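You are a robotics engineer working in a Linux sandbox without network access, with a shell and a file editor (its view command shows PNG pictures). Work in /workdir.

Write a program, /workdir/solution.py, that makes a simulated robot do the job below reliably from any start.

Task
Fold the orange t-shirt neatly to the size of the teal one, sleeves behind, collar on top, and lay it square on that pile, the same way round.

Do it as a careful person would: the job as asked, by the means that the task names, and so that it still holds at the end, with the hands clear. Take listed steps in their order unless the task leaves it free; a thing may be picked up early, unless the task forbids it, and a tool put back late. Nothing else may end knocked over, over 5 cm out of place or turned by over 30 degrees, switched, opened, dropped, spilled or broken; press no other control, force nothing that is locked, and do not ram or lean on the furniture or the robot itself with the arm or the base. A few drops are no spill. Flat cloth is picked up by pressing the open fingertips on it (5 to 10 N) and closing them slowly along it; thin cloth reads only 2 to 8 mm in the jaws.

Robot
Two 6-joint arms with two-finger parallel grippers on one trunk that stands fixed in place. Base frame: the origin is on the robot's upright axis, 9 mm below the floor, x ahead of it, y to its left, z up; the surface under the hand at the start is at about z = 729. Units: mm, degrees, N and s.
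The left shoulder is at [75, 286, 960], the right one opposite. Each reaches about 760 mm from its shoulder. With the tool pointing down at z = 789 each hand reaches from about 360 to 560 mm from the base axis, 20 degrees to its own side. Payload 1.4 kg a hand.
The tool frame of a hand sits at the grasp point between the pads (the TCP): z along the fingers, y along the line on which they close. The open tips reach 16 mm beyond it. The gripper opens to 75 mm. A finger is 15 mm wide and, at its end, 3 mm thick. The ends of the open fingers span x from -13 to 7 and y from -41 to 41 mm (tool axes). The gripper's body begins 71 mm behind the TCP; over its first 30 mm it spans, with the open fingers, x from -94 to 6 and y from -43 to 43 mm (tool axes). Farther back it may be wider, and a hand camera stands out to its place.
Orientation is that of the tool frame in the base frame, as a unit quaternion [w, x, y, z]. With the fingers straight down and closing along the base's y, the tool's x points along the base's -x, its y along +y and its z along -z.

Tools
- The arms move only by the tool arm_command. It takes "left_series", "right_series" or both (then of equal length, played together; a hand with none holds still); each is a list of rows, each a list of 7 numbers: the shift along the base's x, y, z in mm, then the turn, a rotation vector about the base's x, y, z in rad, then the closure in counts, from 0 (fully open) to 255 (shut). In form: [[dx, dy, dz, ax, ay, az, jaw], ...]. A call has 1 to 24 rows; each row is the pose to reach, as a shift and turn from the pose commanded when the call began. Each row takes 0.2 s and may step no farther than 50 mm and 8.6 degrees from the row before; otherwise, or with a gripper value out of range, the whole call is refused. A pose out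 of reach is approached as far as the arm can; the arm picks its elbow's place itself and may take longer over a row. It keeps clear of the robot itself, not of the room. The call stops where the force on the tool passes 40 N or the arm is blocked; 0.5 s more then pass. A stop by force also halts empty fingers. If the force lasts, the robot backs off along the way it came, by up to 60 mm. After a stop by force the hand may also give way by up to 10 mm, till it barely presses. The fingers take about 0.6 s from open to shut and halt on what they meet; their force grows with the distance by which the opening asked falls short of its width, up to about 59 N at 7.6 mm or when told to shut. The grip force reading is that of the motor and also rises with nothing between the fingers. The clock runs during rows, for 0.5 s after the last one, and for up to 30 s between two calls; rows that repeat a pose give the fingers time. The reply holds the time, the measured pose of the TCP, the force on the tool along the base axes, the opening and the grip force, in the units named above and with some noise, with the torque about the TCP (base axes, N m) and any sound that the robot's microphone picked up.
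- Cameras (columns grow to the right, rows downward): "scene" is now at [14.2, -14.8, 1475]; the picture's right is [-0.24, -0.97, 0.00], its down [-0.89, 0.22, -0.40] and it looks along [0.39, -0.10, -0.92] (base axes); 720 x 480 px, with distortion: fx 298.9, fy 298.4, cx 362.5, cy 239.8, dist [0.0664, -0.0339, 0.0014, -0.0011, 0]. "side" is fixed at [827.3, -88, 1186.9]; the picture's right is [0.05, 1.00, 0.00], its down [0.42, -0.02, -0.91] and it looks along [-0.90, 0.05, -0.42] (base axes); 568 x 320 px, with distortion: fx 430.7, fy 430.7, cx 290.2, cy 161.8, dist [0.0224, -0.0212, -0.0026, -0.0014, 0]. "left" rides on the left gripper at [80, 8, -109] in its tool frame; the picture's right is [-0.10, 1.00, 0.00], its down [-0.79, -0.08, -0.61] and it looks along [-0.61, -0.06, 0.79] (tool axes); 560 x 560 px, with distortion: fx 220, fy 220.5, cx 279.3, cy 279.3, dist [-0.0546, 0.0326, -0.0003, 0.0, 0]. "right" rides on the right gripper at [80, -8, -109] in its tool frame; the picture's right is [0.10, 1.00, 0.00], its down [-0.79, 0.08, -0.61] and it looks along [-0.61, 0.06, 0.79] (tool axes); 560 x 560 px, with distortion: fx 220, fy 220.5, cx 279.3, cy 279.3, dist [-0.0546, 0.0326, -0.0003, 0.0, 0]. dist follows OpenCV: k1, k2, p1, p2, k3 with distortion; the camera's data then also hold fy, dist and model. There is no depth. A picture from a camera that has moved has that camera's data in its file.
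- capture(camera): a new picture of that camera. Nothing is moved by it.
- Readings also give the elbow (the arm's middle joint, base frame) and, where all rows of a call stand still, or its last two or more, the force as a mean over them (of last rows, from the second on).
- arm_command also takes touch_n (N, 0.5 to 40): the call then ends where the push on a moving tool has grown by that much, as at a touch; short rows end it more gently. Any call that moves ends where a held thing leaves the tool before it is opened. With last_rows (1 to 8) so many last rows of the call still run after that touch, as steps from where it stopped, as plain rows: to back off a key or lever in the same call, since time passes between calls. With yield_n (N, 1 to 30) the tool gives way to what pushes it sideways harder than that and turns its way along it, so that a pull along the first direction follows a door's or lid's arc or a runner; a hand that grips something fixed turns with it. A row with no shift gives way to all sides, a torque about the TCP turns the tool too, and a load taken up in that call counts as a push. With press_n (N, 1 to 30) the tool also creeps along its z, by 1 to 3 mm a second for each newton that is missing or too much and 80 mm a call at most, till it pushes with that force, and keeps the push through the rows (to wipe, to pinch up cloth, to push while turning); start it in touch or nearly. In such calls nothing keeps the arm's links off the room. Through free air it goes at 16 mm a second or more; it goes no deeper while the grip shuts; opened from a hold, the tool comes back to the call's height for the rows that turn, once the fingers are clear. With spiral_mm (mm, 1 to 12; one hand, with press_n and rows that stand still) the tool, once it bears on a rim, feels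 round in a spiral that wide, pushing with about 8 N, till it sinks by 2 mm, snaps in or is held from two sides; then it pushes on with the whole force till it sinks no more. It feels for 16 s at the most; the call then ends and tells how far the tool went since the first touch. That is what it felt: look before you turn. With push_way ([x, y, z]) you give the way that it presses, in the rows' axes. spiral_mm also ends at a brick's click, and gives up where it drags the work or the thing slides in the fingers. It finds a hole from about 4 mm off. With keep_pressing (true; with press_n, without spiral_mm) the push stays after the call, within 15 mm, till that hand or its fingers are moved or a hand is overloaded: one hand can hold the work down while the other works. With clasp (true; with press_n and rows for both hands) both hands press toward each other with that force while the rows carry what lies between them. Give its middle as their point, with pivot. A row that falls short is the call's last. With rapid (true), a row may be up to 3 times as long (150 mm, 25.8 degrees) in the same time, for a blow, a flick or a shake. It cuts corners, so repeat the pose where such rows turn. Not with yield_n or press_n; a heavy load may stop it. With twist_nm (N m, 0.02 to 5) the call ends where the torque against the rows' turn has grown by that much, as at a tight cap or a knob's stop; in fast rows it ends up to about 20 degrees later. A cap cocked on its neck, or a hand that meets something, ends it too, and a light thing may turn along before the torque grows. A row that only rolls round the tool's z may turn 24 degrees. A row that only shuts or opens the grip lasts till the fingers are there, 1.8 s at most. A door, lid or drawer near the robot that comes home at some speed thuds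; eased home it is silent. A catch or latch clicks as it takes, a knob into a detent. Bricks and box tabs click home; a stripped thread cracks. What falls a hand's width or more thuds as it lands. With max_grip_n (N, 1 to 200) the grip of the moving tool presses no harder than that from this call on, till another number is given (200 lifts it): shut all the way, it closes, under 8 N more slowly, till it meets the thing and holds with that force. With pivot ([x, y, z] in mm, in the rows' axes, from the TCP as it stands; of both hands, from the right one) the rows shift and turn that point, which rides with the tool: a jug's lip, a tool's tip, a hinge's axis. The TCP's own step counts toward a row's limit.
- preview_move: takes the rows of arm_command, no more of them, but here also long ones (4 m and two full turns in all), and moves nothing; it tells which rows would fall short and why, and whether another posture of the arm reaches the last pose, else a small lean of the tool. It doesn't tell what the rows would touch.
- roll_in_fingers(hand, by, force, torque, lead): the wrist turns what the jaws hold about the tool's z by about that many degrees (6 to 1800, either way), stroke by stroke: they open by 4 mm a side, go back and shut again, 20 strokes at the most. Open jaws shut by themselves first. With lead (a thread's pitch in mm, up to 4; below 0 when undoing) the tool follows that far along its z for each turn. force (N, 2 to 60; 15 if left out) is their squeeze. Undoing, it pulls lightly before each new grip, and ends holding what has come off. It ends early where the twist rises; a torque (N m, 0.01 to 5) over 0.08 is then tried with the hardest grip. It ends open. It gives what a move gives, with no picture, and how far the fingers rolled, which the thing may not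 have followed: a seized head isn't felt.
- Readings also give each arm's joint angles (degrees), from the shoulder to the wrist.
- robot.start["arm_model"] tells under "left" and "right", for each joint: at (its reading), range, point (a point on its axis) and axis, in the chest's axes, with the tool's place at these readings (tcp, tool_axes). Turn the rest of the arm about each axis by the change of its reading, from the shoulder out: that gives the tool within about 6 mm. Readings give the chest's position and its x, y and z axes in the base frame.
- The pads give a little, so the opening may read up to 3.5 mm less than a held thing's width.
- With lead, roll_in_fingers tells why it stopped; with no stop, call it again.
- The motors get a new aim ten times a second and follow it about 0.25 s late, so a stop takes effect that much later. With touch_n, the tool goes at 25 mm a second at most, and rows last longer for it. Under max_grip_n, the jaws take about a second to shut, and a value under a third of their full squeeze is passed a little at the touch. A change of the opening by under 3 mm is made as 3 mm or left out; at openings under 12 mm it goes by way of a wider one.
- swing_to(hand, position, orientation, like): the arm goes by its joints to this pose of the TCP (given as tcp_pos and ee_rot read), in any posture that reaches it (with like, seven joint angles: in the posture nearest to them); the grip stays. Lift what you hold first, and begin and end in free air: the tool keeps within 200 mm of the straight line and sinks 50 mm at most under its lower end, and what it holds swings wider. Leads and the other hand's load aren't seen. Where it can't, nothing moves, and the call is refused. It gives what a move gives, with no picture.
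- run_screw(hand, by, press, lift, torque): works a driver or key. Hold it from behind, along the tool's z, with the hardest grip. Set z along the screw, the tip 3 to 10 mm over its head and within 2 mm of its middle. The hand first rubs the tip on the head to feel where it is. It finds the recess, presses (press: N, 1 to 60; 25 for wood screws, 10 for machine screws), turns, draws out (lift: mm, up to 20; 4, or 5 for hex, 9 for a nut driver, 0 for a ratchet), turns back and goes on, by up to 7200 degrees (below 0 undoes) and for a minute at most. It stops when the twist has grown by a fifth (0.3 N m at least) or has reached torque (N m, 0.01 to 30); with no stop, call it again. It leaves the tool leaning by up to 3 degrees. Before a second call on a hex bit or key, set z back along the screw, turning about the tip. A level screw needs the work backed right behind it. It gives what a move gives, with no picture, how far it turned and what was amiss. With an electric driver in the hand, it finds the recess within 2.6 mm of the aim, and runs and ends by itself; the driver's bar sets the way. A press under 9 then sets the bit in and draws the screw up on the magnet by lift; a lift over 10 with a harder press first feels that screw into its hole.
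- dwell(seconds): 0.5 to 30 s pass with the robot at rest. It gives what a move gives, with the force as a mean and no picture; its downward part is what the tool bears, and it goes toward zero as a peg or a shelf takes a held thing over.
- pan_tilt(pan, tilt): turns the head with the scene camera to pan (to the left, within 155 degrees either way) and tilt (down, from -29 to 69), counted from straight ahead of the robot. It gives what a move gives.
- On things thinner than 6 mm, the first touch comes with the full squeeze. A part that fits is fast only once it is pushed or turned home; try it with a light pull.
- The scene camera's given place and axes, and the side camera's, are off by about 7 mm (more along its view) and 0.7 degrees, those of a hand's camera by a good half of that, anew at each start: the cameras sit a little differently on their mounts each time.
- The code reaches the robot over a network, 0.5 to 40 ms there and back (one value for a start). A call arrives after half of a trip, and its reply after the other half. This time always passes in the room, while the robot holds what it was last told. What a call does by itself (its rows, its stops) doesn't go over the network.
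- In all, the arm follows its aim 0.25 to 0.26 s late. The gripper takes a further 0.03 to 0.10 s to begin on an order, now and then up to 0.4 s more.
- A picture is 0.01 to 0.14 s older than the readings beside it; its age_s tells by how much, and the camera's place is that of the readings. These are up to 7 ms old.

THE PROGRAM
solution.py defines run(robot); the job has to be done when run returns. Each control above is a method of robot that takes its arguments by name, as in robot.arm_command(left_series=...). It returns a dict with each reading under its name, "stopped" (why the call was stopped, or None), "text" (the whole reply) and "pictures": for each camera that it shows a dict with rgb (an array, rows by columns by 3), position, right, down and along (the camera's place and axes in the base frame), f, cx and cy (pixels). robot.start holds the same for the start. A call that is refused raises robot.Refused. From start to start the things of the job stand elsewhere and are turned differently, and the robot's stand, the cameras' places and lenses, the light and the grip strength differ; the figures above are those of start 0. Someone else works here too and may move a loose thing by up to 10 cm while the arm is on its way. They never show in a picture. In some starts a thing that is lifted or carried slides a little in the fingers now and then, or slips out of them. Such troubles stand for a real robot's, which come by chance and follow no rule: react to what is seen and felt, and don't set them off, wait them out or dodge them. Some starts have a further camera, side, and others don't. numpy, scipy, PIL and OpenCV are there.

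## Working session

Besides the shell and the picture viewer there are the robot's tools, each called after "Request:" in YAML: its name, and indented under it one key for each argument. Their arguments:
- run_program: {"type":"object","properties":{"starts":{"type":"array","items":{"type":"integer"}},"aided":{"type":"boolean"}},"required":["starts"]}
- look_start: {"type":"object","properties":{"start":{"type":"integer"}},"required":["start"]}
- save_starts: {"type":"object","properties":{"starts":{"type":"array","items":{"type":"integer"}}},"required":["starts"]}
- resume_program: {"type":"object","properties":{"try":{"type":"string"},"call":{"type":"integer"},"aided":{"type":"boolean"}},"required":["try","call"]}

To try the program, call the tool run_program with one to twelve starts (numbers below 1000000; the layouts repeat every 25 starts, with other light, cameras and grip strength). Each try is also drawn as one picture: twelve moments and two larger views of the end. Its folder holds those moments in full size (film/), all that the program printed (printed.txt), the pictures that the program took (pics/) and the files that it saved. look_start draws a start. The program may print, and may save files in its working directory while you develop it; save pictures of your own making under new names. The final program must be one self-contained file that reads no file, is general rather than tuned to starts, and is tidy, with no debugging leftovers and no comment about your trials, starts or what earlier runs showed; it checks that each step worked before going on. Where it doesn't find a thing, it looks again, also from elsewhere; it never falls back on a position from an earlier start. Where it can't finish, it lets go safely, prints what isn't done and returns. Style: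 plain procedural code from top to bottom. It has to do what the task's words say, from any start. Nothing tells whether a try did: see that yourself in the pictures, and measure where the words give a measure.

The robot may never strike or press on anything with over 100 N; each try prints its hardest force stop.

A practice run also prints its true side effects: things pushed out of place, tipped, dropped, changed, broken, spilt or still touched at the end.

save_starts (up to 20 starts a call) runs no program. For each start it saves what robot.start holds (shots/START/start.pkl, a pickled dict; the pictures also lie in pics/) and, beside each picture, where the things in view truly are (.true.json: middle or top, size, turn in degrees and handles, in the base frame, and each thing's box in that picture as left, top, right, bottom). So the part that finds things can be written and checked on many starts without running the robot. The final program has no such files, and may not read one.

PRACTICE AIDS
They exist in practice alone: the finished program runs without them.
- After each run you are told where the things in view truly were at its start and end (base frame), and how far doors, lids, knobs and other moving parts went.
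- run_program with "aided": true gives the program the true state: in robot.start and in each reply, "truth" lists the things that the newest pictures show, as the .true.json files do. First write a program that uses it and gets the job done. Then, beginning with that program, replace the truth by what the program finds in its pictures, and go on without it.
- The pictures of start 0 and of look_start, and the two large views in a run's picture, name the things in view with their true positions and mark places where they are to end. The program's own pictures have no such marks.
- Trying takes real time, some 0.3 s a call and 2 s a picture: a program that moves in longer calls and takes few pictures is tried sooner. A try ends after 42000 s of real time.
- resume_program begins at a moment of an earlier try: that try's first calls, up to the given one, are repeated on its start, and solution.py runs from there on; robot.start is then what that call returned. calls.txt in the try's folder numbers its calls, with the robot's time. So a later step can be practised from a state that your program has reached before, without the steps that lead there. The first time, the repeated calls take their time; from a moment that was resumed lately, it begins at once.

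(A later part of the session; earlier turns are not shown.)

```bash
cd /workdir/dev && cat d_steps.py
```

```text
# ---------------------------------------------------------------- getting to know the place

def search(job, find):
    """Looks for something, turning the head if it doesn't show straight ahead. Gives it and the picture."""
    for pan, tilt in [(0, 60), (-35, 60), (35, 60), (0, 45), (-70, 55), (70, 55)]:
        if job["head"] != (pan, tilt):
            job["reply"] = job["robot"].pan_tilt(pan=pan, tilt=tilt)
            job["head"] = (pan, tilt)
        picture = look(job)
        found = find(job, picture)
        if found is not None:
            break
    return found, picture


def see_shirt(job, height=6.0):
    """The outline of the shirt, taken to lie this high, and the picture. Also notes where the pile is now."""
    outline, picture = search(job, lambda job, picture: find_shirt(job, picture, height))
    if outline is None:
        raise LookupError("the orange t-shirt was not found")
    if all(job["aim"][hand][2] > 0 for hand in HANDS) and depth_in(outline, job["pile"][:2]) < -40:
        pile = find_pile(job, picture)
        job["pile"] = job["pile"] if pile is None else pile
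    return outline, picture


def feel_table(job, outline):
    """Finds the table's height by lowering a hand on a bare spot until it is held up."""
    spots = every(np.arange(320, 561, 20), np.arange(-500, 501, 20))
    room = np.minimum(free_room(job, spots), [-depth_in(outline, spot) for spot in spots])
    costs = np.array([abs(np.linalg.norm(spots - BASE[hand][:2], axis=-1) - 440) + 5 * over(100, room) for hand in HANDS])
    which, k = np.unravel_index(costs.argmin(), costs.shape)
    hand, spot = HANDS[which], spots[k]
    rot = tool_rot(heading(spot - BASE[hand][:2]), 15)
    travel(job, {hand: stance_at(above(job, spot, 140), rot, 30)})
    play(job, {hand: [stance_at(above(job, spot, height), rot, 30) for height in (100, 65, 45, 36, 28, 20, 12)]})
    for start in range(4, -60, -16):
        play(job, {hand: [stance_at(above(job, spot, height), rot, 30) for height in (start, start - 8)]})
        reached = tip_of(measured(job, hand))[2]
        if job["reply"]["stopped"] or reached > tip_of(job["aim"][hand])[2] + 12:
            job["table_z"] = reached - 5
            break
    let_go(job, [hand])


def calibrate_camera(job, outline):
    """Finds how the scene camera sits on its mount by showing it the fingertips over the table."""
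    sightings = []
    for x, y, yaw in [(400, 580, 35), (340, 350, 10), (570, 290, 0), (490, 110, 0), (310, 130, 0)]:
        places = {hand: np.array([x, SIDE[hand] * y]) for hand in HANDS}
        rots = {hand: tool_rot(SIDE[hand] * yaw, np.interp(x, [400, 570], [0, 15])) for hand in HANDS}
        high = {hand: stance_at(above(job, places[hand], 145), rots[hand], 75) for hand in HANDS}
        travel(job, high)
        picture = look(job)
        sightings += [find_fingertip(picture, *measured(job, hand), -SIDE[hand]) for hand in HANDS]
        low = {hand: stance_at(above(job, places[hand], 70), rots[hand], 75)
               for hand in HANDS if depth_in(outline, places[hand]) < -70}
        if low:
            play(job, {hand: line(high[hand], low[hand], 3) for hand in low})
            picture = look(job)
            sightings += [find_fingertip(picture, *measured(job, hand), -SIDE[hand]) for hand in low]
            travel(job, high)
    park(job)
    tips, pixels, scores = map(np.array, zip(*sightings))
    weights = np.clip(scores - 0.5, 0, 1)[:, None]

    def misses(fix):
        return np.r_[(weights * (project(corrected(picture, fix), tips) - pixels)).ravel(),
                     fix / [6, 6, 10, 0.6, 0.6, 0.6]]

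    job["camera_fix"] = least_squares(misses, np.zeros(6), loss="soft_l1").x


def survey(job):
    """Finds the pile, the table and its height."""
    for calibrated in (False, True):
        job["pile"], picture = search(job, find_pile)
        if job["pile"] is None:
            raise LookupError("the pile of folded shirts was not found")
        job["table"] = find_table(job, picture)
        if not calibrated:
            outline, _ = see_shirt(job)
            feel_table(job, outline)
            calibrate_camera(job, outline)


# ---------------------------------------------------------------- spreading the shirt out

def turned_grips(grips, hands, pose):
    """The grips' orientations, set upright, once they are side by side in the pose's frame, the first on the left."""
    first, second = (grips[hand][0] for hand in hands)
    turn = pose[2] + 90 - heading(first - second)
    return {hand: tool_rot(heading(rot[:, 1]) - 90 + turn) for hand, (_, rot) in grips.items()}


def lift_taut(job, grips, height):
    """Lifts two grips over the table and draws them apart until the cloth is taut. Gives their span, or None."""
    left, right = (grips[hand][0] for hand in HANDS)
    span = np.linalg.norm(left - right) - 15
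    poses = every(np.arange(400, 561, 20), np.arange(-120, 121, 20), np.arange(-20, 21, 5))
    edge = sum(over(60 + outside_box(placed([u, 0], poses), job["table"], TABLE_SIZE)) for u in (-220, 0, 220))
    pose = poses[np.argmin(edge + np.linalg.norm((poses - [460, 0, 0]) * [1, 1, 4], axis=-1) ** 2 / 150)]
    raised = {hand: [(above(job, place, rise), rot) for rise in (60, 160)] for hand, (place, rot) in grips.items()}
    rots = turned_grips(grips, HANDS, pose)
    for hand in HANDS:
        raised[hand].append((above(job, placed([SIDE[hand] * span / 2, 0], pose), height), rots[hand]))
    holding = carry(job, raised, [35, 55, 70])
    while holding and span < 600:
        reached = np.linalg.norm(tip_of(measured(job, "left")) - tip_of(measured(job, "right")))
        if span - reached > 22:
            return reached - 0.35 * (span - reached)
        span += 40
        rots = {hand: job["aim"][hand][1] for hand in HANDS}
        holding = follow(job, pose, {hand: [(SIDE[hand] * span / 2, 0, height)] for hand in HANDS}, rots, [40])
    return None


def trail_out(job, hand):
    """Lifts the shirt by one hand and lays it down drawn out, so that each hand can reach an end."""
    route = [(0, 330, 560), (0, 400, 500), (0, 40, 70), (0, 0, 15)]
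    cost = route_cost({hand: route}) + 2 * ground_cost(job, every([-50, 50], [0, 150, 300, 450]))
    pose = LAY_POSES[np.argmin(cost + pinch_cost(LAY_POSES[:, :2], placed([0, 430], LAY_POSES)))]
    tip, rot = tip_of(job["aim"][hand]), tool_rot(heading(pose[:2] - BASE[hand][:2]), 15)
    rise = (*local(tip[:2], pose), max(200, tip[2] - job["table_z"]))
    follow(job, pose, {hand: [rise] + route}, {hand: rot}, [50, 70, 30, 55, 25])
    job["laid_by"] = []
    let_go(job, [hand])


def set_down(job):
    """After a slip or a stop: lays down what is still held and parks the arms."""
    holding = [hand for hand in HANDS if holds(job, hand)][:1]
    idle = [hand for hand in HANDS if hand not in holding]
    if not holding:
        let_go(job, [hand for hand in HANDS if job["aim"][hand][2] == 0] or HANDS)
        return
    let_go(job, idle)
    trail_out(job, holding[0])


def hanging_length(job):
    """How far the shirt hangs down from the hands, as the scene camera sees it."""
    picture = look(job)
    left, right = (tip_of(measured(job, hand)) for hand in HANDS)
    drops = np.arange(0.0, 500, 5)
    sheet = np.linspace(left, right, 60) - drops[:, None, None] * UP
    pixels = project(picture, sheet).astype(np.float32)
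    cloth = is_orange(cv2.remap(picture["rgb"], pixels[..., 0], pixels[..., 1], cv2.INTER_LINEAR).astype(float))
    return np.clip(drops[cloth.sum(1) > 2].max(initial=0) + 20, 320, 460)


def spread_by_corners(job, outline):
    """Shakes the shirt out by two far-apart corners, other than the two it was last laid down by."""
    spots = [(corner + (job["bite"] + 6) * inward, heading(inward)) for corner, inward in find_corners(outline)]
    spots = [spot for spot in spots if firm_ground(job, spot[0])]

    def worth(pair):
        repeated = all(any(np.linalg.norm(spot[0] - place) < 70 for place in job["laid_by"]) for spot in pair)
        return np.linalg.norm(pair[0][0] - pair[1][0]) - 300 * repeated

    pairs = sorted(itertools.combinations(spots, 2), key=worth, reverse=True)
    pairs = [pair for pair in pairs if worth(pair) > max(150, 0.75 * worth(pairs[0]))]
    grips = next(filter(None, (grips_for(job, pair, 0.3) for pair in pairs)), None)
    if grips is None:
        draw_nearer(job, outline)
    elif pinch(job, grips):
        lay_open(job, grips, lift_taut(job, grips, 480))


def lay_open(job, grips, span):
    """Lays the shirt, which hangs between the hands, flat behind them and lets go."""
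    if span is None:
        set_down(job)
        return
    drop = hanging_length(job)
    choices = []
    for hands, run in itertools.product(itertools.permutations(grips), (drop - 60, drop + 10)):
        routes = side_by_side(hands, span, [(run, drop + 45), (run - 10, drop), (60, 55), (30, 18), (0, 12)])
        ends = [placed([u, min(run + 30, drop)], LAY_POSES) for u in (150, -150)]
        cost = (route_cost(routes) + 3 * ground_cost(job, every([-160, -55, 55, 160], np.linspace(0, run, 4)))
                + pinch_cost(*ends) + route_cost(side_by_side(hands, span, [(0,)])) + 2 * (drop - run))
        choices.append((cost.min(), LAY_POSES[cost.argmin()], routes))
    _, pose, routes = cheapest(choices)
    if follow(job, pose, routes, turned_grips(grips, routes, pose), [60, 20, 50, 30, 20]):
        job["laid_by"] = [placed(route[-1], pose) for route in routes.values()]
        let_go(job, HANDS)
    else:
        set_down(job)


def draw_nearer(job, outline):
    """Takes the outermost bit of the shirt that one hand can reach and trails it out between the arms."""
    middle = outline.mean(0)
    edges = sorted(outline[::8], key=lambda place: -np.linalg.norm(place - middle))
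    for deeper, edge in itertools.product((6, 40), edges):
        inward = unit(middle - edge)
        place = edge + (job["bite"] + deeper) * inward
        grips = firm_ground(job, place) and grips_for(job, [(place, heading(inward))], 0.3)
        if grips:
            if pinch(job, grips):
                trail_out(job, *grips)
            return
```

```bash
cd /workdir/dev && cat e_fold.py
```

```text
# ---------------------------------------------------------------- folding the sides
# The shirt hangs by the corners of its hem and its top is laid down, front up. One hand keeps its corner, the
# other takes the shoulder on that side. Laid face down by these two, that side falls over the back.
# In both lays the first of the hands is on the pose's left; side is 1 if that one keeps its corner, else -1.

COLLAR_LAY = [(130, 480), (20, 400), (-150, 290), (-310, 220)]
SIDE_LAY = [(420, 405), (70, 50), (35, 18), (0, 12)]
SIDE_SPAN = 372.0  # from the hem's corner to the grip on the shoulder
SHOULDER_GRIP = 102.0  # from the middle line
KEEPER_REST = np.array([185.0, -300.0, 130.0])


def arc(start, end, rise):
    """A route over which an edge is turned from one point (u, v) to another."""
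    turns = np.linspace(0, np.pi, 7)[1:]
    return np.c_[start + np.outer(1 - np.cos(turns), np.subtract(end, start)) / 2, 14 + rise * over(np.sin(turns)) ** 1.6]


def turn_over(job, grips, pose, routes, onward):
    """Carries an edge over and lets go of it while moving onward, which uncurls it. False if it was lost before."""
    rots = {hand: rot for hand, (_, rot) in grips.items()}
    done = follow(job, pose, routes, rots, [28] * len(routes["left"]))
    if done:
        set_gap(job, HANDS, 20)
        follow(job, pose, {hand: route[-1] + onward + np.outer([0, 40], UP) for hand, route in routes.items()}, rots, [15, 25])
    let_go(job, HANDS, 20)
    return done


def plan_lays(job, hands):
    """The cost, the side and the poses of the collar's lay and the face-down lay that suit the table best."""
    choices = []
    for side in (1, -1):
        keeper, other = hands[::side]
        first = (route_cost(side_by_side(hands, SHIRT_WIDTH, COLLAR_LAY))
                 + 2 * route_cost({keeper: [KEEPER_REST * [side, 1, 1]], other: [(side * SHOULDER_GRIP, -35)]})
                 + 4 * ground_cost(job, every([-170, -60, 60, 170], [0, -120]))
                 + 1.5 * over(abs((LAY_POSES[:, :2] * way(LAY_POSES[:, 2] + 90)).sum(-1)), 40))
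        footprint = np.r_[every([-225, -120, -15, 90, 190], [5, 100, 190, 280]), [(-165, 350), (-90, 320)]]
        second = (route_cost(side_by_side(hands, SIDE_SPAN, SIDE_LAY[::3]))
                  + 2 * route_cost({keeper: [(side * 160, 270)], other: [(-side * 155, 330)]})
                  + 6 * ground_cost(job, footprint * [side, 1]))
        choices.append((0.3 * first.min() + second.min(), side, LAY_POSES[first.argmin()], LAY_POSES[second.argmin()]))
    return cheapest(choices)


def take_by_hem(job, outline, hem):
    """Lifts the shirt by both corners of its hem. Gives the grips, the left corner's first, and their span."""
    job["plans"] = {hands: plan_lays(job, hands) for hands in itertools.permutations(HANDS)}
    inwards = hem[2] + np.array([-45, 45])
    spots = list(zip(hem_corners(outline, hem) + (job["bite"] + 8) * way(inwards), inwards))
    choices = [choose_grips(job, dict(zip(hands, spots)), 0.3) for hands in itertools.permutations(HANDS)]
    choices = [(cost + 2 * job["plans"][tuple(grips)][0], grips) for cost, grips in choices if cost < OUT_OF_REACH]
    if not choices or not all(firm_ground(job, place) for place, _ in spots):
        spread_by_corners(job, outline)
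        return None
    grips = cheapest(choices)[1]
    if not pinch(job, grips):
        return None
    span = lift_taut(job, grips, 500)
    if span is None or not 255 < span < 330:
        lay_open(job, grips, span)
        return None
    return grips, span


def lay_collar(job, grips, span):
    """Lays the shirt's top down until it lies smooth and front up. Gives the order of the hands and the plan."""
    hands = tuple(grips)
    for attempt in range(4):
        cost, side, pose, next_pose = job["plans"][hands]
        upright = turned_grips(grips, hands, pose)
        splayed = {hand: turned(at(way(pose[2]), 0), tilt) @ upright[hand] for hand, tilt in zip(hands, (-25, 25))}
        if not (follow(job, pose, side_by_side(hands, span, COLLAR_LAY[:1]), upright, [45])
                and follow(job, pose, side_by_side(hands, span, COLLAR_LAY[1:]), splayed, [40, 45, 35])):
            set_down(job)
            return None
        outline, picture = see_shirt(job)
        neck, width, misfit = find_neck(outline, pose)
        mark = collar_mark(picture, neck, job["table_z"] + 6)
        print("PLAN collar %.0f w%.0f m%.2f" % (misfit, width, mark), np.r_[placed([0, -100], neck), neck[2]], local(neck[:2], pose), pose, side)
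        front = misfit < 60 and 84 < width < 116 and mark > 0.5
        if front and cost < job["plans"][hands[::-1]][0] + 150:
            return hands, side, pose, next_pose
        carry(job, {hand: [(above(job, tip_of(job["aim"][hand]), 490), upright[hand])] for hand in HANDS}, [55])
        if front:
            change_hands(job, grips, span, hands)
            return None
        if misfit > 110 and attempt > 0:
            break
        if mark < 0.4:
            hands = hands[::-1]
    lay_open(job, grips, span)
    return None


def change_hands(job, grips, span, hands):
    """Lays the shirt down sideways, so that each hand can take the hem's corner that the other has held."""
    routes = side_by_side(hands, span, [(280, 483), (270, 438), (190, 200), (60, 55), (30, 18), (0, 12)])
    cost = (route_cost(routes, 135) + 5 * route_cost(side_by_side(hands[::-1], span, [(0,)]), 135)
            + 3 * ground_cost(job, every([-160, -55, 55, 160], [0, 100, 200])))
    pose = LAY_POSES[cost.argmin()]
    print("change", cost.min(), pose)
    if follow(job, pose, routes, turned_grips(grips, hands, pose), [50, 20, 50, 50, 30, 20]):
        job["hem"] = pose
        let_go(job, HANDS)
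    else:
        set_down(job)


def take_shoulder(job, hand, side, pose):
    """Pinches the shoulder where its side is to fold. Gives the grip, or None."""
    for _ in range(3):
        outline, _ = see_shirt(job)
        neck, width, cost = find_neck(outline, pose)
        print("PLAN neck %.0f w%.0f" % (cost, width), np.r_[placed([0, -100], neck), neck[2]], local(neck[:2], pose))
        u = side * SHOULDER_GRIP
        place = placed([u, np.clip(edge_along(outline, neck, u, True), -45, -10) - job["bite"] - 3], neck)
        cost, grips = choose_grips(job, {hand: (place, neck[2] + 90)}, 2.0)
        if cost < OUT_OF_REACH and pinch(job, grips, 32):
            return grips[hand]
    return None


def fold_first_side(job, grips, hands, side, pose, next_pose):
    """Lays the shirt face down with one side over its back. False if a hand lost its hold."""
    keeper, other = hands[::side]
    rest, rots = KEEPER_REST * [side, 1, 1], turned_grips(grips, hands, pose)
    let_go(job, [other])
    shoulder = follow(job, pose, {keeper: [rest]}, rots, [40]) and take_shoulder(job, other, side, pose)
    if shoulder:
        grips = {keeper: (placed(rest, pose), rots[keeper]), other: shoulder}
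        rots = turned_grips(grips, hands, next_pose)
        raised = {keeper: [(above(job, grips[keeper][0], height), grips[keeper][1]) for height in (130, 190, 330)],
                  other: [(above(job, shoulder[0], height), shoulder[1]) for height in (60, 190, 330)]}
        corner = np.array([side * SIDE_SPAN / 2, 0])
        if (carry(job, raised, [35, 55, 55])
                and follow(job, next_pose, side_by_side(hands, SIDE_SPAN, SIDE_LAY[:1]), rots, [45])
                and follow(job, next_pose, side_by_side(hands, SIDE_SPAN, SIDE_LAY[1:]), rots, [65, 30, 20])
                and follow(job, next_pose, {keeper: arc(corner, corner + [-side * 2, 130], 55)}, rots, [25] * 6)):
            let_go(job, HANDS)
            return True
    set_down(job)
    return False


def measure_half_folded(outline, side, pose):
    """Of the shirt as the face-down lay at this pose leaves it: the neck's pose, and how far from it the fold is."""
    expected = np.r_[placed([-side * 230, 90], pose), pose[2] - side * 95]
    neck, _, misfit = find_neck(outline, expected, NECK_MARKS[side * NECK_MARKS[:, 0] > -70])
    corner = outline[np.argmax(local(outline, neck) @ [side, -1])]
    neck[2] = heading(neck[:2] - corner + side * SHIRT_WIDTH / 2 * way(neck[2] + 90))
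    fold = -(side * sides_at(outline, neck, [-60, -110, -160, -210])).min(1)
    print("PLAN S1 %.0f" % misfit, np.r_[placed([side * 60, -210], neck), neck[2]], fold, local(corner, neck))
    sound = misfit < 60 and local(corner, neck)[1] < 45 - SHIRT_LENGTH and 62 < fold.mean() < 104
    return neck, (fold.mean() if sound else None)


def fold_second_side(job, hands, side, pose):
    """Turns the other sleeve and side over the back. Gives the heading of the collar, or None."""
    keeper, other = hands[::side]
    for _ in range(3):
        outline, _ = see_shirt(job)
        neck, first_fold = measure_half_folded(outline, side, pose)
        if first_fold is None:
            break
        points = local(outline, neck) * [side, 1]
        tip, corner = (points[np.argmax(points @ outward)] for outward in ([1, 0.45], [1, -1]))
        starts = {other: tip - job["bite"] * np.array([1.4, 0.8]), keeper: corner - job["bite"] * np.array([1.4, -1.0])}
        folds = {other: V["mirror"] + 0.6 * (86 - first_fold), keeper: 90}
        cost, grips = choose_grips(job, {hand: (placed(start * [side, 1], neck), neck[2] + 90)
                                         for hand, start in starts.items()}, 0.3)
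        if cost < OUT_OF_REACH and pinch(job, grips, 32):
            ends = {hand: np.array([2 * folds[hand] - u, v]) for hand, (u, v) in starts.items()}
            ends[other] += V["shift"]
            routes = {hand: arc(start, ends[hand], 0.85 * (start[0] - folds[hand])) * [side, 1, 1]
                      for hand, start in starts.items()}
            return neck[2] if turn_over(job, grips, neck, routes, [-side * V["sweep"], 0, V["sweep_h"]]) else None
    return None


# ---------------------------------------------------------------- folding in half

HALF_SPAN = 120.0
HALF_LINE = -218.0  # the grips on the shoulders are mirrored in this line
HALF_FOLD = np.array([(0.05, 45), (0.18, 85), (0.37, 105), (0.58, 100), (0.8, 72), (0.95, 42), (1, 30)])  # share, height
STRIP_MARKS = [(0, -85), (0, -335)]  # where the strip is pressed to slide it
STRIP_MIDDLE, FOLDED_MIDDLE = (0, -210), (0, -335)
BESIDE_PILE = 245.0  # from the pile's middle to that of the folded shirt before it is drawn up


def measure_strip(outline, collar):
    """The pose of the strip's collar end, in line with the middles of both its ends; None if it is no neat strip."""
    pose = np.r_[outline.mean(0), collar]
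    levels = np.array([-395.0, -370, -345, -110, -85, -60])
    for _ in range(3):
        pose[:2] = placed([0, local(outline, pose)[:, 1].max()], pose)
        slope, offset = np.polyfit(levels, sides_at(outline, pose, levels).mean(1), 1)
        pose = np.r_[placed([offset, 0], pose), pose[2] + np.degrees(np.arctan(slope))]
    width, length = np.ptp(local(outline, pose), axis=0)
    print("PLAN strip %.0f %.0f" % (width, length), np.r_[placed([0, -210], pose), pose[2]], np.ptp(sides_at(outline, pose, np.arange(-60, -401, -40)), axis=1))
    return pose if 150 < width < 210 and abs(length - SHIRT_LENGTH) < 35 else None


def between(start, goal, share, pivot=(0.0, 0.0)):
    """The pose part of the way to the goal, if the point pivot of the frame goes straight."""
    angle = start[..., 2] + share * wrap(goal[..., 2] - start[..., 2])
    middle = (1 - share) * placed(pivot, start) + share * placed(pivot, goal)
    origin = placed(np.negative(pivot), np.concatenate([middle, angle[..., None]], -1))
    return np.concatenate([origin, angle[..., None]], -1)


def pressing_rots(job, hand, mark, poses):
    """The cost and the orientations in which a hand stays on a point of the cloth as this passes through poses."""
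    places = placed(mark, poses)
    turns = np.round((poses[:, 2] - poses[0, 2]) / 5).astype(int)
    order = np.array([np.roll(np.arange(len(GRIP_ROTS)).reshape(-1, 72), -turn, 1) for turn in turns])
    costs = np.array([pressing_cost(job, hand, place)[picks] for place, picks in zip(places, order)])
    total = costs.min(1).mean(0) + 0.1 * abs(wrap(2 * (GRIP_YAWS[:72] - poses[0, 2])))
    yaw = total.argmin()
    return total[yaw], [GRIP_ROTS[picks[cost[:, yaw].argmin(), yaw]] for picks, cost in zip(order, costs)]


def slide(job, marks, poses):
    """Presses open fingertips on points of the folded shirt and slides it, as it lies, through the poses."""
    waypoints = {}
    for hand, mark in marks.items():
        places, rots = placed(mark, poses), pressing_rots(job, hand, mark, poses)[1]
        ground = ground_at(job, places[0])
        waypoints[hand] = ([(above(job, places[0], ground + 40), rots[0])]
                           + [(above(job, place, ground + 8) - 0.3 * give_of(hand, place), rot)
                              for place, rot in zip(places, rots)]
                           + [(above(job, places[-1], ground + height), rots[-1]) for height in (6, 40, 130)])
    grips = {hand: (points[0][0][:2], points[0][1]) for hand, points in waypoints.items()}
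    if hover(job, grips, 75) and carry(job, waypoints, [40, 10] + [15] * (len(poses) - 1) + [2, 18, 50]):
        park(job)
    else:
        let_go(job, marks, 75)


def beside_pile(job):
    """The pile's side (1 is its left) that faces the middle of the table, and the folded shirt's pose there."""
    side = 1 if local(job["table"][:2], job["pile"])[0] > 0 else -1
    return side, np.r_[placed([side * BESIDE_PILE, 0], job["pile"]), job["pile"][2]]


def plan_half_fold(job, strip, marks):
    """The best pose of the strip for carrying its collar away from the robot, over its hem."""
    footprint = every([-95, 0, 95], np.linspace(0, -440, 5))
    beside = beside_pile(job)[1]
    cost = (route_cost(side_by_side(HANDS[::-1], HALF_SPAN, [(-35, 0), (-400, 30), (-450, 30)]), 116)
            + 0.5 * route_cost({hand: [(*mark, 0)] for hand, mark in marks.items()}, 140)
            + 0.5 * abs(wrap(LAY_POSES[:, 2] - 180)) + 10 * over(abs(wrap(LAY_POSES[:, 2] - strip[2])), 125)
            + 0.15 * np.linalg.norm(placed(FOLDED_MIDDLE, LAY_POSES) - beside[:2], axis=-1))
    for share, weight in ((0.25, 2), (0.5, 2), (0.75, 2), (1, 6)):
        cost += weight * ground_cost(job, footprint, between(strip, LAY_POSES, share, STRIP_MIDDLE))
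    return LAY_POSES[cost.argmin()]


def fold_in_half(job, collar, ends):
    """Slides the strip to where both hands have room and folds it in half. Gives the collar's new heading, or None."""
    marks = dict(zip(ends, STRIP_MARKS))
    strip = measure_strip(see_shirt(job, 12)[0], collar)
    if strip is None:
        return None
    goal = plan_half_fold(job, strip, marks)
    slide(job, marks, np.array([between(strip, goal, share, STRIP_MIDDLE) for share in np.linspace(0, 1, 8)]))
    for _ in range(3):
        outline, _ = see_shirt(job, 12)
        strip = measure_strip(outline, goal[2])
        if strip is None:
            break
        starts = {hand: (u, np.clip(edge_along(outline, strip, u, True), -25, -10) - job["bite"] - V["deep"])
                  for hand, u in zip(HANDS, (-HALF_SPAN / 2, HALF_SPAN / 2))}
        cost, grips = choose_grips(job, {hand: (placed(start, strip), strip[2]) for hand, start in starts.items()}, 1.0)
        if cost < OUT_OF_REACH and pinch(job, grips, V["gap"]):
            routes = {hand: np.array([(u, v + 2 * share * (HALF_LINE - v), height) for share, height in V["half"]])
                      for hand, (u, v) in starts.items()}
            return strip[2] + 180 if turn_over(job, grips, strip, routes, [0, -48, 0]) else None
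    return None


# ---------------------------------------------------------------- stacking

def measure_folded(outline, collar):
    """The pose and size of the folded shirt whose collar points about this way, and how far anything sticks out."""
    def misses(guess):
        return distance_to(local(outline[::3], guess), FOLDED_SHAPE * guess[3:] / PILE_SIZE)

    fits = [least_squares(misses, np.r_[outline.mean(0), collar + turn, PILE_SIZE], loss="soft_l1", f_scale=3, max_nfev=40)
            for turn in (-25, 0, 25)]
    best = min(fits, key=lambda fit: fit.cost).x
    return best[:3], best[3:], outside_box(outline, best, best[3:]).max()


def slide_folded(job, start, goal):
    """Slides the folded shirt toward the goal, clear of the pile, as far as one hand can take it."""
    poses = np.array([between(start, goal, share) for share in np.linspace(0, 1, 10)])
    points = local(poses[1:, :2], job["pile"])
    outward = points - np.clip(points, -PILE_SIZE / 2, PILE_SIZE / 2)
    poses[1:, :2] = placed(points + over(150, np.linalg.norm(outward, axis=-1, keepdims=True)) * unit(outward), job["pile"])
    _, hand, count = cheapest((pressing_rots(job, hand, (0, 0), poses[:count])[0] - 15 * count, hand, count)
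                              for hand in HANDS for count in (10, 7, 4))
    slide(job, {hand: (0, 0)}, poses[:count])
    return poses[count - 1]


def draw_onto_pile(job, folded, size):
    """Pinches the edge next to the pile through all layers and draws the shirt up on top."""
    pile, side = job["pile"], beside_pile(job)[0]
    u = 22 - size[0] / 2
    place = placed([side * u, 0], folded)
    cost, hand, grips = cheapest((cost + reach_cost(hand, placed([side * u, 0], pile), 60), hand, grips) for hand in HANDS
                                 for cost, grips in [choose_grips(job, {hand: (place, folded[2] + 90)}, 1.0)])
    if not pinch(job, grips, 60):
        return False
    start, aside = local(place, pile) * [side, 1]
    route = [(start - 10, aside, 50), (start - 50, 0, 105), (40, 0, 115), (u + 40, 0, 100), (u + 2, 0, 70), (u, 0, 58)]
    rot = turned(UP, pile[2] - folded[2]) @ grips[hand][1]
    follow(job, pile, {hand: np.multiply(route, [side, 1, 1])}, {hand: rot}, [20] * len(route))
    seq(job, "held")
    let_go(job, [hand], 45)
    return True


def lay_on_pile(job, collar):
    """Brings the folded shirt beside the pile and from there on top of it. False if it isn't neat enough for that."""
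    for attempt in range(8):
        folded, size, jut = measure_folded(see_shirt(job, 12)[0], collar)
        beside = beside_pile(job)[1]
        miss = np.r_[local(folded[:2], beside), wrap(folded[2] - beside[2])]
        print("PLAN packet %.0f %.0f %.0f" % (*size, jut), folded, miss)
        if np.any(abs(size - PILE_SIZE) > 32) or jut > 20:
            break
        if np.any(abs(miss) > [40, 20, 6]) and attempt < 5:
            collar = slide_folded(job, folded, beside)[2]
        elif draw_onto_pile(job, folded, size):
            return True
    return False
```

```bash
cd /workdir/dev && for f in x_head.py x_res.py x_full.py x_t.py x_v.py dbg.py build.sh f2.sh smoke.py fake2.py fake.py edit.py; do echo "=== $f"; cat $f; done
```

```text
=== x_head.py

def begin(robot):
    job = {"robot": robot, "reply": robot.start, "adrift": set(), "camera_fix": np.zeros(6), "head": None,
           "table_z": 729.0, "laid_by": [], "bite": 12.0, "pile": None, "hem": None}
    job["aim"] = {hand: (*measured(job, hand), 75) for hand in HANDS}
    park(job)
    print(survey(job), job["table_z"], job["pile"], job["table"], job["camera_fix"])
    job['rng']=np.random.default_rng(int(job['table_z']*1000))
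    return job

def snap(job,*cams):
    for c in cams:
        try: job['robot'].capture(camera=c)
        except job['robot'].Refused: pass
=== x_res.py

def resume(robot):
    job = {"robot": robot, "reply": robot.start, "adrift": set(HANDS), "head": (0,60), "laid_by": [], "bite": 12.0, "hem": None}
    job.update({k:np.array(v) if isinstance(v,list) else v for k,v in SAVED.items()})
    job["aim"] = {hand: (*measured(job, hand), 0 if robot.start[hand+'_grip_width']<15 else 32) for hand in HANDS}
    print('None', job["table_z"], job["pile"], job["table"], job["camera_fix"])
    return job

def closeup(job,pose,name,hand='right',height=PILE_HEIGHT+15):
    best=None
    for lean in range(-40,30,5):
      for up in (260,230,200):
        yaw=heading(pose[:2]-BASE[hand][:2]); rot=tool_rot(yaw,lean)
        pos=above(job,pose[:2],height)-rot@(np.array([80,SIDE[hand]*8,-109.])+up*np.array([-.61,0,.79])+[30,0,23])
        c=strain(job,hand,pos+rot@TIP,rot[None])[0]+lean+(260-up)/6+5*over(job['table_z']+height+70,pos[2])
        if best is None or c<best[0]: best=(c,pos,rot)
    travel(job,{hand:(best[1],best[2],75)}); snap(job,hand); print('CLOSE',name,pose,height); park(job)

def seq(job,*n,cams=('scene',)):
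    for c in cams: snap(job,c); print('SEQ',*n)

def grip_rot(job,hand,place,yaw,lean=0):
    h=ground_at(job,place)
    cost = (strain(job, hand, above(job, place, h-15), GRIP_ROTS) + strain(job, hand, above(job, place, h+50), GRIP_ROTS)
            + 2 * abs(wrap(GRIP_YAWS - yaw)) + abs(GRIP_LEANS-lean))
    return GRIP_ROTS[cost.argmin()]

def result(job,name):
    outline = local(find_shirt(job, look(job), PILE_HEIGHT + 18), job["pile"])
    print("STEP end", job['pile'], outline.min(0), outline.max(0)); closeup(job,job['pile'],name)

=== x_full.py

HIGH=[(.04,60),(.14,140),(.31,190),(.53,180),(.78,110),(.95,45),(1,30)]
V=dict(mirror=102,shift=(0,0),sweep=45,sweep_h=8,deep=8,gap=34,half=HALF_FOLD)

def once(job):
    for _ in range(6):
        if job["reply"]["clock"]>150: return
        outline, picture = see_shirt(job); print('STEP')
        hem, job["hem"] = find_hem(outline) if job["hem"] is None else job["hem"], None
        if hem is None:
            spread_by_corners(job, outline); continue
        hold = take_by_hem(job, outline, hem)
        plan = hold and lay_collar(job, *hold)
        if not plan or not fold_first_side(job, hold[0], *plan): continue
        hands, side, _, pose = plan
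        print('STATE',hands,side,pose.tolist())
        collar = fold_second_side(job, hands, side, pose)
        if collar is None: return print('BAD S2')
        collar = fold_in_half(job, collar, hands[::-side])
        if collar is None: return print('BAD H4')
        if not lay_on_pile(job, collar): return print('BAD packet')
        return result(job,'T')

def run(robot):
    import os; print(os.getcwd())
    job=begin(robot)
    k=int(job['rng'].integers(2))
    if k: V.update(shift=(-6,45),deep=14,gap=48)
    print('OK variant',k)
    once(job)
=== x_t.py

def run(robot):
    job=resume(robot); job['adrift']=set(); pile=job['pile']
    folded,size,jut=measure_folded(see_shirt(job,12)[0],pile[2]); pile=job['pile']
    if T.get('stage'):
        goal=np.r_[placed(T['stage'][:2],pile),pile[2]+T['stage'][2]]; slide(job,{'left':(0,-30)},np.array([between(folded,goal,s) for s in np.linspace(0,1,5)]))
        folded,size,jut=measure_folded(see_shirt(job,12)[0],goal[2]); print('SEQ staged')
    g=np.array(T['grip'](size/2)); place=placed(g,folded); hand='right'
    grips=choose_grips(job,{hand:(place,folded[2]+T['axis'])},1.0)[1]
    rot=turned(at(way(folded[2]+T['axis']-90),0),T['bank'])@grips[hand][1]
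    pinch(job,{hand:(place,rot)},T['gap'])
    rot=turned(UP,pile[2]-folded[2])@rot
    for part in T['route'](local(place,pile),g):
        follow(job,pile,{hand:part},{hand:rot},[T['step']]*len(part)); seq(job,*np.round(part[-1]))
    let_go(job,[hand],T['open'])
    for _ in range(T.get('fix',0)):
        folded,size,jut=measure_folded(see_shirt(job,54)[0],pile[2]); print('STEP end',pile,local(folded[:2],pile),folded[2]-pile[2],size,jut)
        slide(job,{hand:(0,0)},np.array([between(folded,pile,s) for s in np.linspace(0,1,4)]))
    folded,size,jut=measure_folded(see_shirt(job,54)[0],pile[2]); print('STEP end',pile,local(folded[:2],pile),folded[2]-pile[2],size,jut); closeup(job,pile,'T')
=== x_v.py

T=dict(fix=1,stage=(220,170,0),grip=lambda h:(18-h[0],-58),axis=75,bank=10,gap=56,step=20,open=50,route=lambda s,g:[[(*(s+(g-s)*k),h) for k,h in p] for p in([(.02,50),(.1,100),(.4,125),(.65,115),(.85,88),(1,62),(1,52)],)])
=== dbg.py

import time as _time
class _Spy:
    def __init__(s,r): s.r=r; s.start=r.start; s.Refused=r.Refused; s.truth={t['name']:t for t in r.start.get('truth') or []}; s.n=0
    def __getattr__(s,name):
        def call(**k):
            t=_time.time(); s.n+=1; r=getattr(s.r,name)(**k)
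            for x in r.get('truth') or []:
                o=s.truth.get(x['name']); s.truth[x['name']]=x
                if o and 'folded' in x['name'] and np.linalg.norm(np.subtract(o['centre'],x['centre']))>3: print('PILE MOVED',x['name'],o['centre'],x['centre'],o['yaw'],x['yaw'])
            if name=='capture':
                o=s.truth.get('orange t-shirt'); print('#%d capture'%s.n,k['camera'],(o['own_corners'],o['neck'],o['lies_open'],o['top_z']) if o else '')
            elif 'left_tcp_pos' in r:
                hs=[h for h in HANDS if h+'_series' in k or k.get('hand')==h]
                extra=[l[:230] for l in r['text'].split('\n') if not l.startswith(('left_','right_','chest','head','clock','left joints','right joints','stops so far'))]
                print('#%d t%.1f %s n%d'%(s.n,r['clock'],name[:5],len(k.get(hs[0]+'_series',[])) if hs else 0),*['| %s %s F%s w%.1f'%(h[0],np.round(r[h+'_tcp_pos']).astype(int),np.round(r[h+'_wrist_force']).astype(int),r[h+'_grip_width']) for h in hs],*(['!!']+extra if extra else []))
            return r
        return call
def _wrap(name,show):
    f=globals()[name]
    def g(*a,**k):
        if show is None: print('>>',name)
        r=f(*a,**k)
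        if show: print('<<',name,show(a,r))
        return r
    globals()[name]=g
for _n in ['spread_by_corners','take_by_hem','draw_nearer','set_down','lay_open','change_hands','fold_first_side','fold_second_side','fold_in_half','slide','draw_onto_pile']:
    if _n in globals(): _wrap(_n,None)
_wrap('pinch',lambda a,r:' '.join(['%s %s yaw%.0f lean%.0f'%(h[0],p.round(),heading(R[:,1])-90,np.degrees(np.arcsin(-R[2,0]))) for h,(p,R) in a[1].items()]+[str(r)]))
_wrap('lift_taut',lambda a,r:r and round(r)); _wrap('hanging_length',lambda a,r:r)
_run=run
def run(robot):
    import sys, traceback
    np.set_printoptions(precision=2,suppress=True,linewidth=200)
    out=sys.stdout; sys.stdout=open('log.txt','w',buffering=1)
    try: _run(_Spy(robot))
    except Exception:
        traceback.print_exc(file=sys.stdout); print(traceback.format_exc()[-200:],file=out)
    finally: sys.stdout.close(); sys.stdout=out
=== build.sh
#!/bin/bash
cd /workdir/dev; cat [a-f]_*.py "$@" dbg.py > ../solution.py; python3 -c "import sys; sys.path.insert(0,'/workdir'); sys.dont_write_bytecode=True; import solution"
=== f2.sh
#!/bin/bash
cd /workdir/dev; export OMP_NUM_THREADS=1; python3 fake2.py "$1[::2]" > /tmp/fa.txt 2>&1 & python3 fake2.py "$1[1::2]" > /tmp/fb.txt 2>&1; wait; if grep -q Traceback /tmp/fa.txt; then tail -8 /tmp/fa.txt; else cat /tmp/fa.txt /tmp/fb.txt | sed 's/, /,/g' | sort -n; fi
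=== smoke.py
"""dry run of the folding steps on a kinematic robot with synthetic outlines"""
exec(open('S.py').read())
L=pickle.load(open('layouts.pkl','rb')); _print=print
def print(*a,**k): pass
class R:
    def __init__(r): r.p={h:(*pose_for(h,[SIDE[h]*62,0,100,70,0,0]),32) for h in HANDS}; r.reset()
    def reset(r): r.room=999; r.lim=99; r.dev=0
    def rep(r):
        d={'text':'','stopped':None}
        for h,(p,Rm,g) in r.p.items():
            x,y,z,w=Rotation.from_matrix(Rm).as_quat(); d.update({h+'_tcp_pos':p,h+'_ee_rot':[w,x,y,z],h+'_grip_width':max(g,2)})
        return d
    def arm_command(r,rapid=False,**k):
        B={h:arm_balls(h,*r.p[h][:2]) for h in HANDS}
        for h in HANDS:
            if h+'_series' in k:
                rows=np.array(k[h+'_series']); p,Rm,g=r.p[h]; Rs=Rotation.from_rotvec(rows[:,3:6]).as_matrix()@Rm
                r.lim=min(r.lim,joint_room(h,p+rows[:,:3],Rs).min()); B[h]=arm_balls(h,p+rows[:,:3],Rs); r.p[h]=(p+rows[-1,:3],Rs[-1],75*(1-rows[-1,6]/255))
        r.room=min(r.room,room_between(*B.values()).min()); return r.rep()
def dense(P): P=np.asarray(P,float); return np.vstack([np.linspace(a,b,int(np.linalg.norm(a-b)/2)+2)[:-1] for a,b in zip(P,np.roll(P,-1,0))])
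top=[(0,-12),(29,-9),(47,0),(62,-15)]; FULL=top+[(140,-40),(252,-93),(198,-177),(150,-172),(151,-428)]; NARROW=top+[(90,-23),(84,-428)]
def shape(a,b): return np.vstack([a,np.array(b)[::-1]*[-1,1]])
W={}
see_shirt=lambda job,h=0:(dense(placed(W["shape"],W["pose"])),None); seq=lambda *a:0; exec(open("x_full.py").read().split("def once")[0])
_slide=slide
def slide(job,marks,poses): _slide(job,marks,poses); W['pose']=poses[-1]; W['n']+=1
_cg=choose_grips
def choose_grips(*a): r=_cg(*a); W['c'].append(int(r[0])); return r
_lg=let_go
def let_go(job,hands,*a): W['t']=[int(np.degrees(np.arccos(-.99999*job['aim'][h][1][2,2]))) for h in hands]; _lg(job,hands,*a)
def rep(n): _print('| %s c%s r%.0f j%.0f t%s'%(n,W['c'][:2],r.room,r.lim,W.get('t')),end=' '); r.reset(); W['c']=[]

collar_mark=lambda *a:0.8; hanging_length=lambda j:350
_lt=lift_taut
def lift_taut(*a): _lt(*a); return 290
r=R(); job=dict(L[0],robot=r,reply=r.rep(),aim=dict(r.p),adrift=set(),bite=12.,laid_by=[],hem=None,fussy=True); W.update(c=[],n=0,shape=shape(FULL,FULL),pose=np.array([720,0,0.]))
o=see_shirt(job)[0]; spread_by_corners(job,o*.5+[200,0]); draw_nearer(job,o); hold=take_by_hem(job,o,find_hem(o)); W['pose']=job['plans'][HANDS][2]
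_print(lay_collar(job,*hold)); change_hands(job,*hold,HANDS); take_by_hem(job,o,find_hem(o)); set_down(job); _print('ok')
=== fake2.py
"""dry run of the folding steps on a kinematic robot with synthetic outlines"""
exec(open('S.py').read())
L=pickle.load(open('layouts.pkl','rb')); _print=print
def print(*a,**k): pass
class R:
    def __init__(r): r.p={h:(*pose_for(h,[SIDE[h]*62,0,100,70,0,0]),32) for h in HANDS}; r.reset()
    def reset(r): r.room=999; r.lim=99; r.dev=0
    def rep(r):
        d={'text':'','stopped':None}
        for h,(p,Rm,g) in r.p.items():
            x,y,z,w=Rotation.from_matrix(Rm).as_quat(); d.update({h+'_tcp_pos':p,h+'_ee_rot':[w,x,y,z],h+'_grip_width':max(g,2)})
        return d
    def arm_command(r,rapid=False,**k):
        B={h:arm_balls(h,*r.p[h][:2]) for h in HANDS}
        for h in HANDS:
            if h+'_series' in k:
                rows=np.array(k[h+'_series']); p,Rm,g=r.p[h]; Rs=Rotation.from_rotvec(rows[:,3:6]).as_matrix()@Rm
                r.lim=min(r.lim,joint_room(h,p+rows[:,:3],Rs).min()); B[h]=arm_balls(h,p+rows[:,:3],Rs); r.p[h]=(p+rows[-1,:3],Rs[-1],75*(1-rows[-1,6]/255))
        r.room=min(r.room,room_between(*B.values()).min()); return r.rep()
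def dense(P): P=np.asarray(P,float); return np.vstack([np.linspace(a,b,int(np.linalg.norm(a-b)/2)+2)[:-1] for a,b in zip(P,np.roll(P,-1,0))])
top=[(0,-12),(29,-9),(47,0),(62,-15)]; FULL=top+[(140,-40),(252,-93),(198,-177),(150,-172),(151,-428)]; NARROW=top+[(90,-23),(84,-428)]
def shape(a,b): return np.vstack([a,np.array(b)[::-1]*[-1,1]])
W={}
see_shirt=lambda job,h=0:(dense(placed(W["shape"],W["pose"])),None); seq=lambda *a:0; exec(open("x_full.py").read().split("def once")[0])
_slide=slide
def slide(job,marks,poses): _slide(job,marks,poses); W['pose']=poses[-1]; W['n']+=1
_cg=choose_grips
def choose_grips(*a): r=_cg(*a); W['c'].append(int(r[0])); return r
_lg=let_go
def let_go(job,hands,*a): W['t']=[int(np.degrees(np.arccos(-.99999*job['aim'][h][1][2,2]))) for h in hands]; _lg(job,hands,*a)
def rep(n): _print('| %s c%s r%.0f j%.0f t%s'%(n,W['c'][:2],r.room,r.lim,W.get('t')),end=' '); r.reset(); W['c']=[]
for n in eval(sys.argv[1]):
  P={h:plan_lays(L[n],h) for h in (HANDS,HANDS[::-1])}
  for hands,(c,side,a,b) in P.items():
    if c>P[hands[::-1]][0]+150: continue
    r=R(); job=dict(L[n],robot=r,reply=r.rep(),aim=dict(r.p),adrift=set(),bite=12.); W.update(c=[],n=0); _print('%2d'%n,'ta'[hands!=HANDS],end=' ')
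    grips=choose_grips(job,{h:(placed([s*145,-310],a),a[2]-s*45) for h,s in zip(hands,(1,-1))},.3)[1]; W['c']=[]
    for h in HANDS: r.p[h]=job['aim'][h]=stance_at(above(job,grips[h][0],220),grips[h][1],0)
    W.update(shape=shape(FULL,FULL),pose=a); fold_first_side(job,grips,hands,side,a,b); rep('S1')
    W.update(shape=shape(*[FULL,NARROW][::side]),pose=np.r_[placed([-side*230,90],b),b[2]-side*95]); col=fold_second_side(job,hands,side,b); rep('S2')
    W.update(shape=shape(NARROW,NARROW)); f=fold_in_half(job,W['pose'][2],hands[::-side]); rep('H')
    if f is not None: W.update(shape=FOLDED_SHAPE,pose=np.r_[placed([0,-335],W["pose"]),f],n=0); _print(W["pose"].astype(int),end=""); lay_on_pile(job,f); rep('T%d'%W['n'])
    _print(flush=True)
=== fake.py
"""dry run: kinematic fake robot, replays pictures"""
import sys,pickle,glob,os,time; sys.path.insert(0,'/workdir'); sys.dont_write_bytecode=True
import numpy as np, solution as s
from common import loadpic
from scipy.spatial.transform import Rotation
fs=sorted(glob.glob('/workdir/runs/014_start25/pics/*scene.png'))
class R:
    class Refused(Exception): pass
    def __init__(r):
        r.p={h:(np.array([270,s.SIDE[h]*120,980.]),s.tool_rot(0),75) for h in s.HANDS}; r.t=0; r.k=0; r.pics=[pickle.load(open('/workdir/runs/015_start0/survey.pkl','rb'))['pic']]+[loadpic(fs[i]) for i in (8,9,10,12)]; r.start=r.rep()
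    def rep(r):
        d={'text':'clock','stopped':None,'clock':r.t}
        a,b=r.p['left'][0],r.p['right'][0]; ex=max(0,np.linalg.norm(a-b)-[450,300,390,999,999][r.k])*(r.p['left'][2]==0 and r.p['right'][2]==0)
        for h,(p,Rm,g) in r.p.items():
            x,y,z,w=Rotation.from_matrix(Rm).as_quat(); p=p-s.SIDE[h]*s.unit(a-b)*ex/2
            d.update({h+'_tcp_pos':[p[0],p[1],max(p[2],745)],h+'_ee_rot':[w,x,y,z],h+'_grip_width':max(g,2),h+'_wrist_force':[0,0,0]})
        return d
    def arm_command(r,rapid=False,**k):
        op=False
        for h in s.HANDS:
            if h+'_series' in k:
                rows=np.array(k[h+'_series']); p,Rm,g=r.p[h]; Rs=Rotation.from_rotvec(rows[:,3:6]).as_matrix()@Rm
                m=s.joint_room(h,p+rows[:,:3],Rs).min()
                if m<0: print('LIMIT',h,m)
                r.p[h]=(p+rows[-1,:3],Rs[-1],75*(1-rows[-1,6]/255)); op|=g==0 and r.p[h][2]>0
        r.k=min(4,r.k+op); r.t+=.5+.2*len(rows); return r.rep()
    def swing_to(r,**k): return r.rep()
    def pan_tilt(r,**k): return r.rep()
    def dwell(r,**k): return r.rep()
    def capture(r,camera): return {'pictures':{camera:r.pics[r.k]}}
s.calibrate_camera=lambda *a:None
os.chdir('/workdir/tmp'); t=time.time(); s.run(R()); print('cpu',time.time()-t)
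=== edit.py
import re,glob
def replace_def(name,new):
    """replace a top-level function in whichever part holds it"""
    for f in sorted(glob.glob('/workdir/dev/[a-f]_*.py')):
        s=open(f).read(); m=re.search(r'^def %s\(.*?(?=^\S|\Z)'%name,s,re.S|re.M)
        if m:
            new=new.strip('\n'); tail='\n\n\n' if m.end()<len(s) else '\n'
            open(f,'w').write(s[:m.start()]+(new+tail if new else '')+s[m.end():]); return
    raise KeyError(name)
def sub(old,new):
    hits=[f for f in sorted(glob.glob('/workdir/dev/[a-f]_*.py')) for _ in range(open(f).read().count(old))]
    assert len(hits)==1,(len(hits),old)
    s=open(hits[0]).read(); open(hits[0],'w').write(s.replace(old,new))
```

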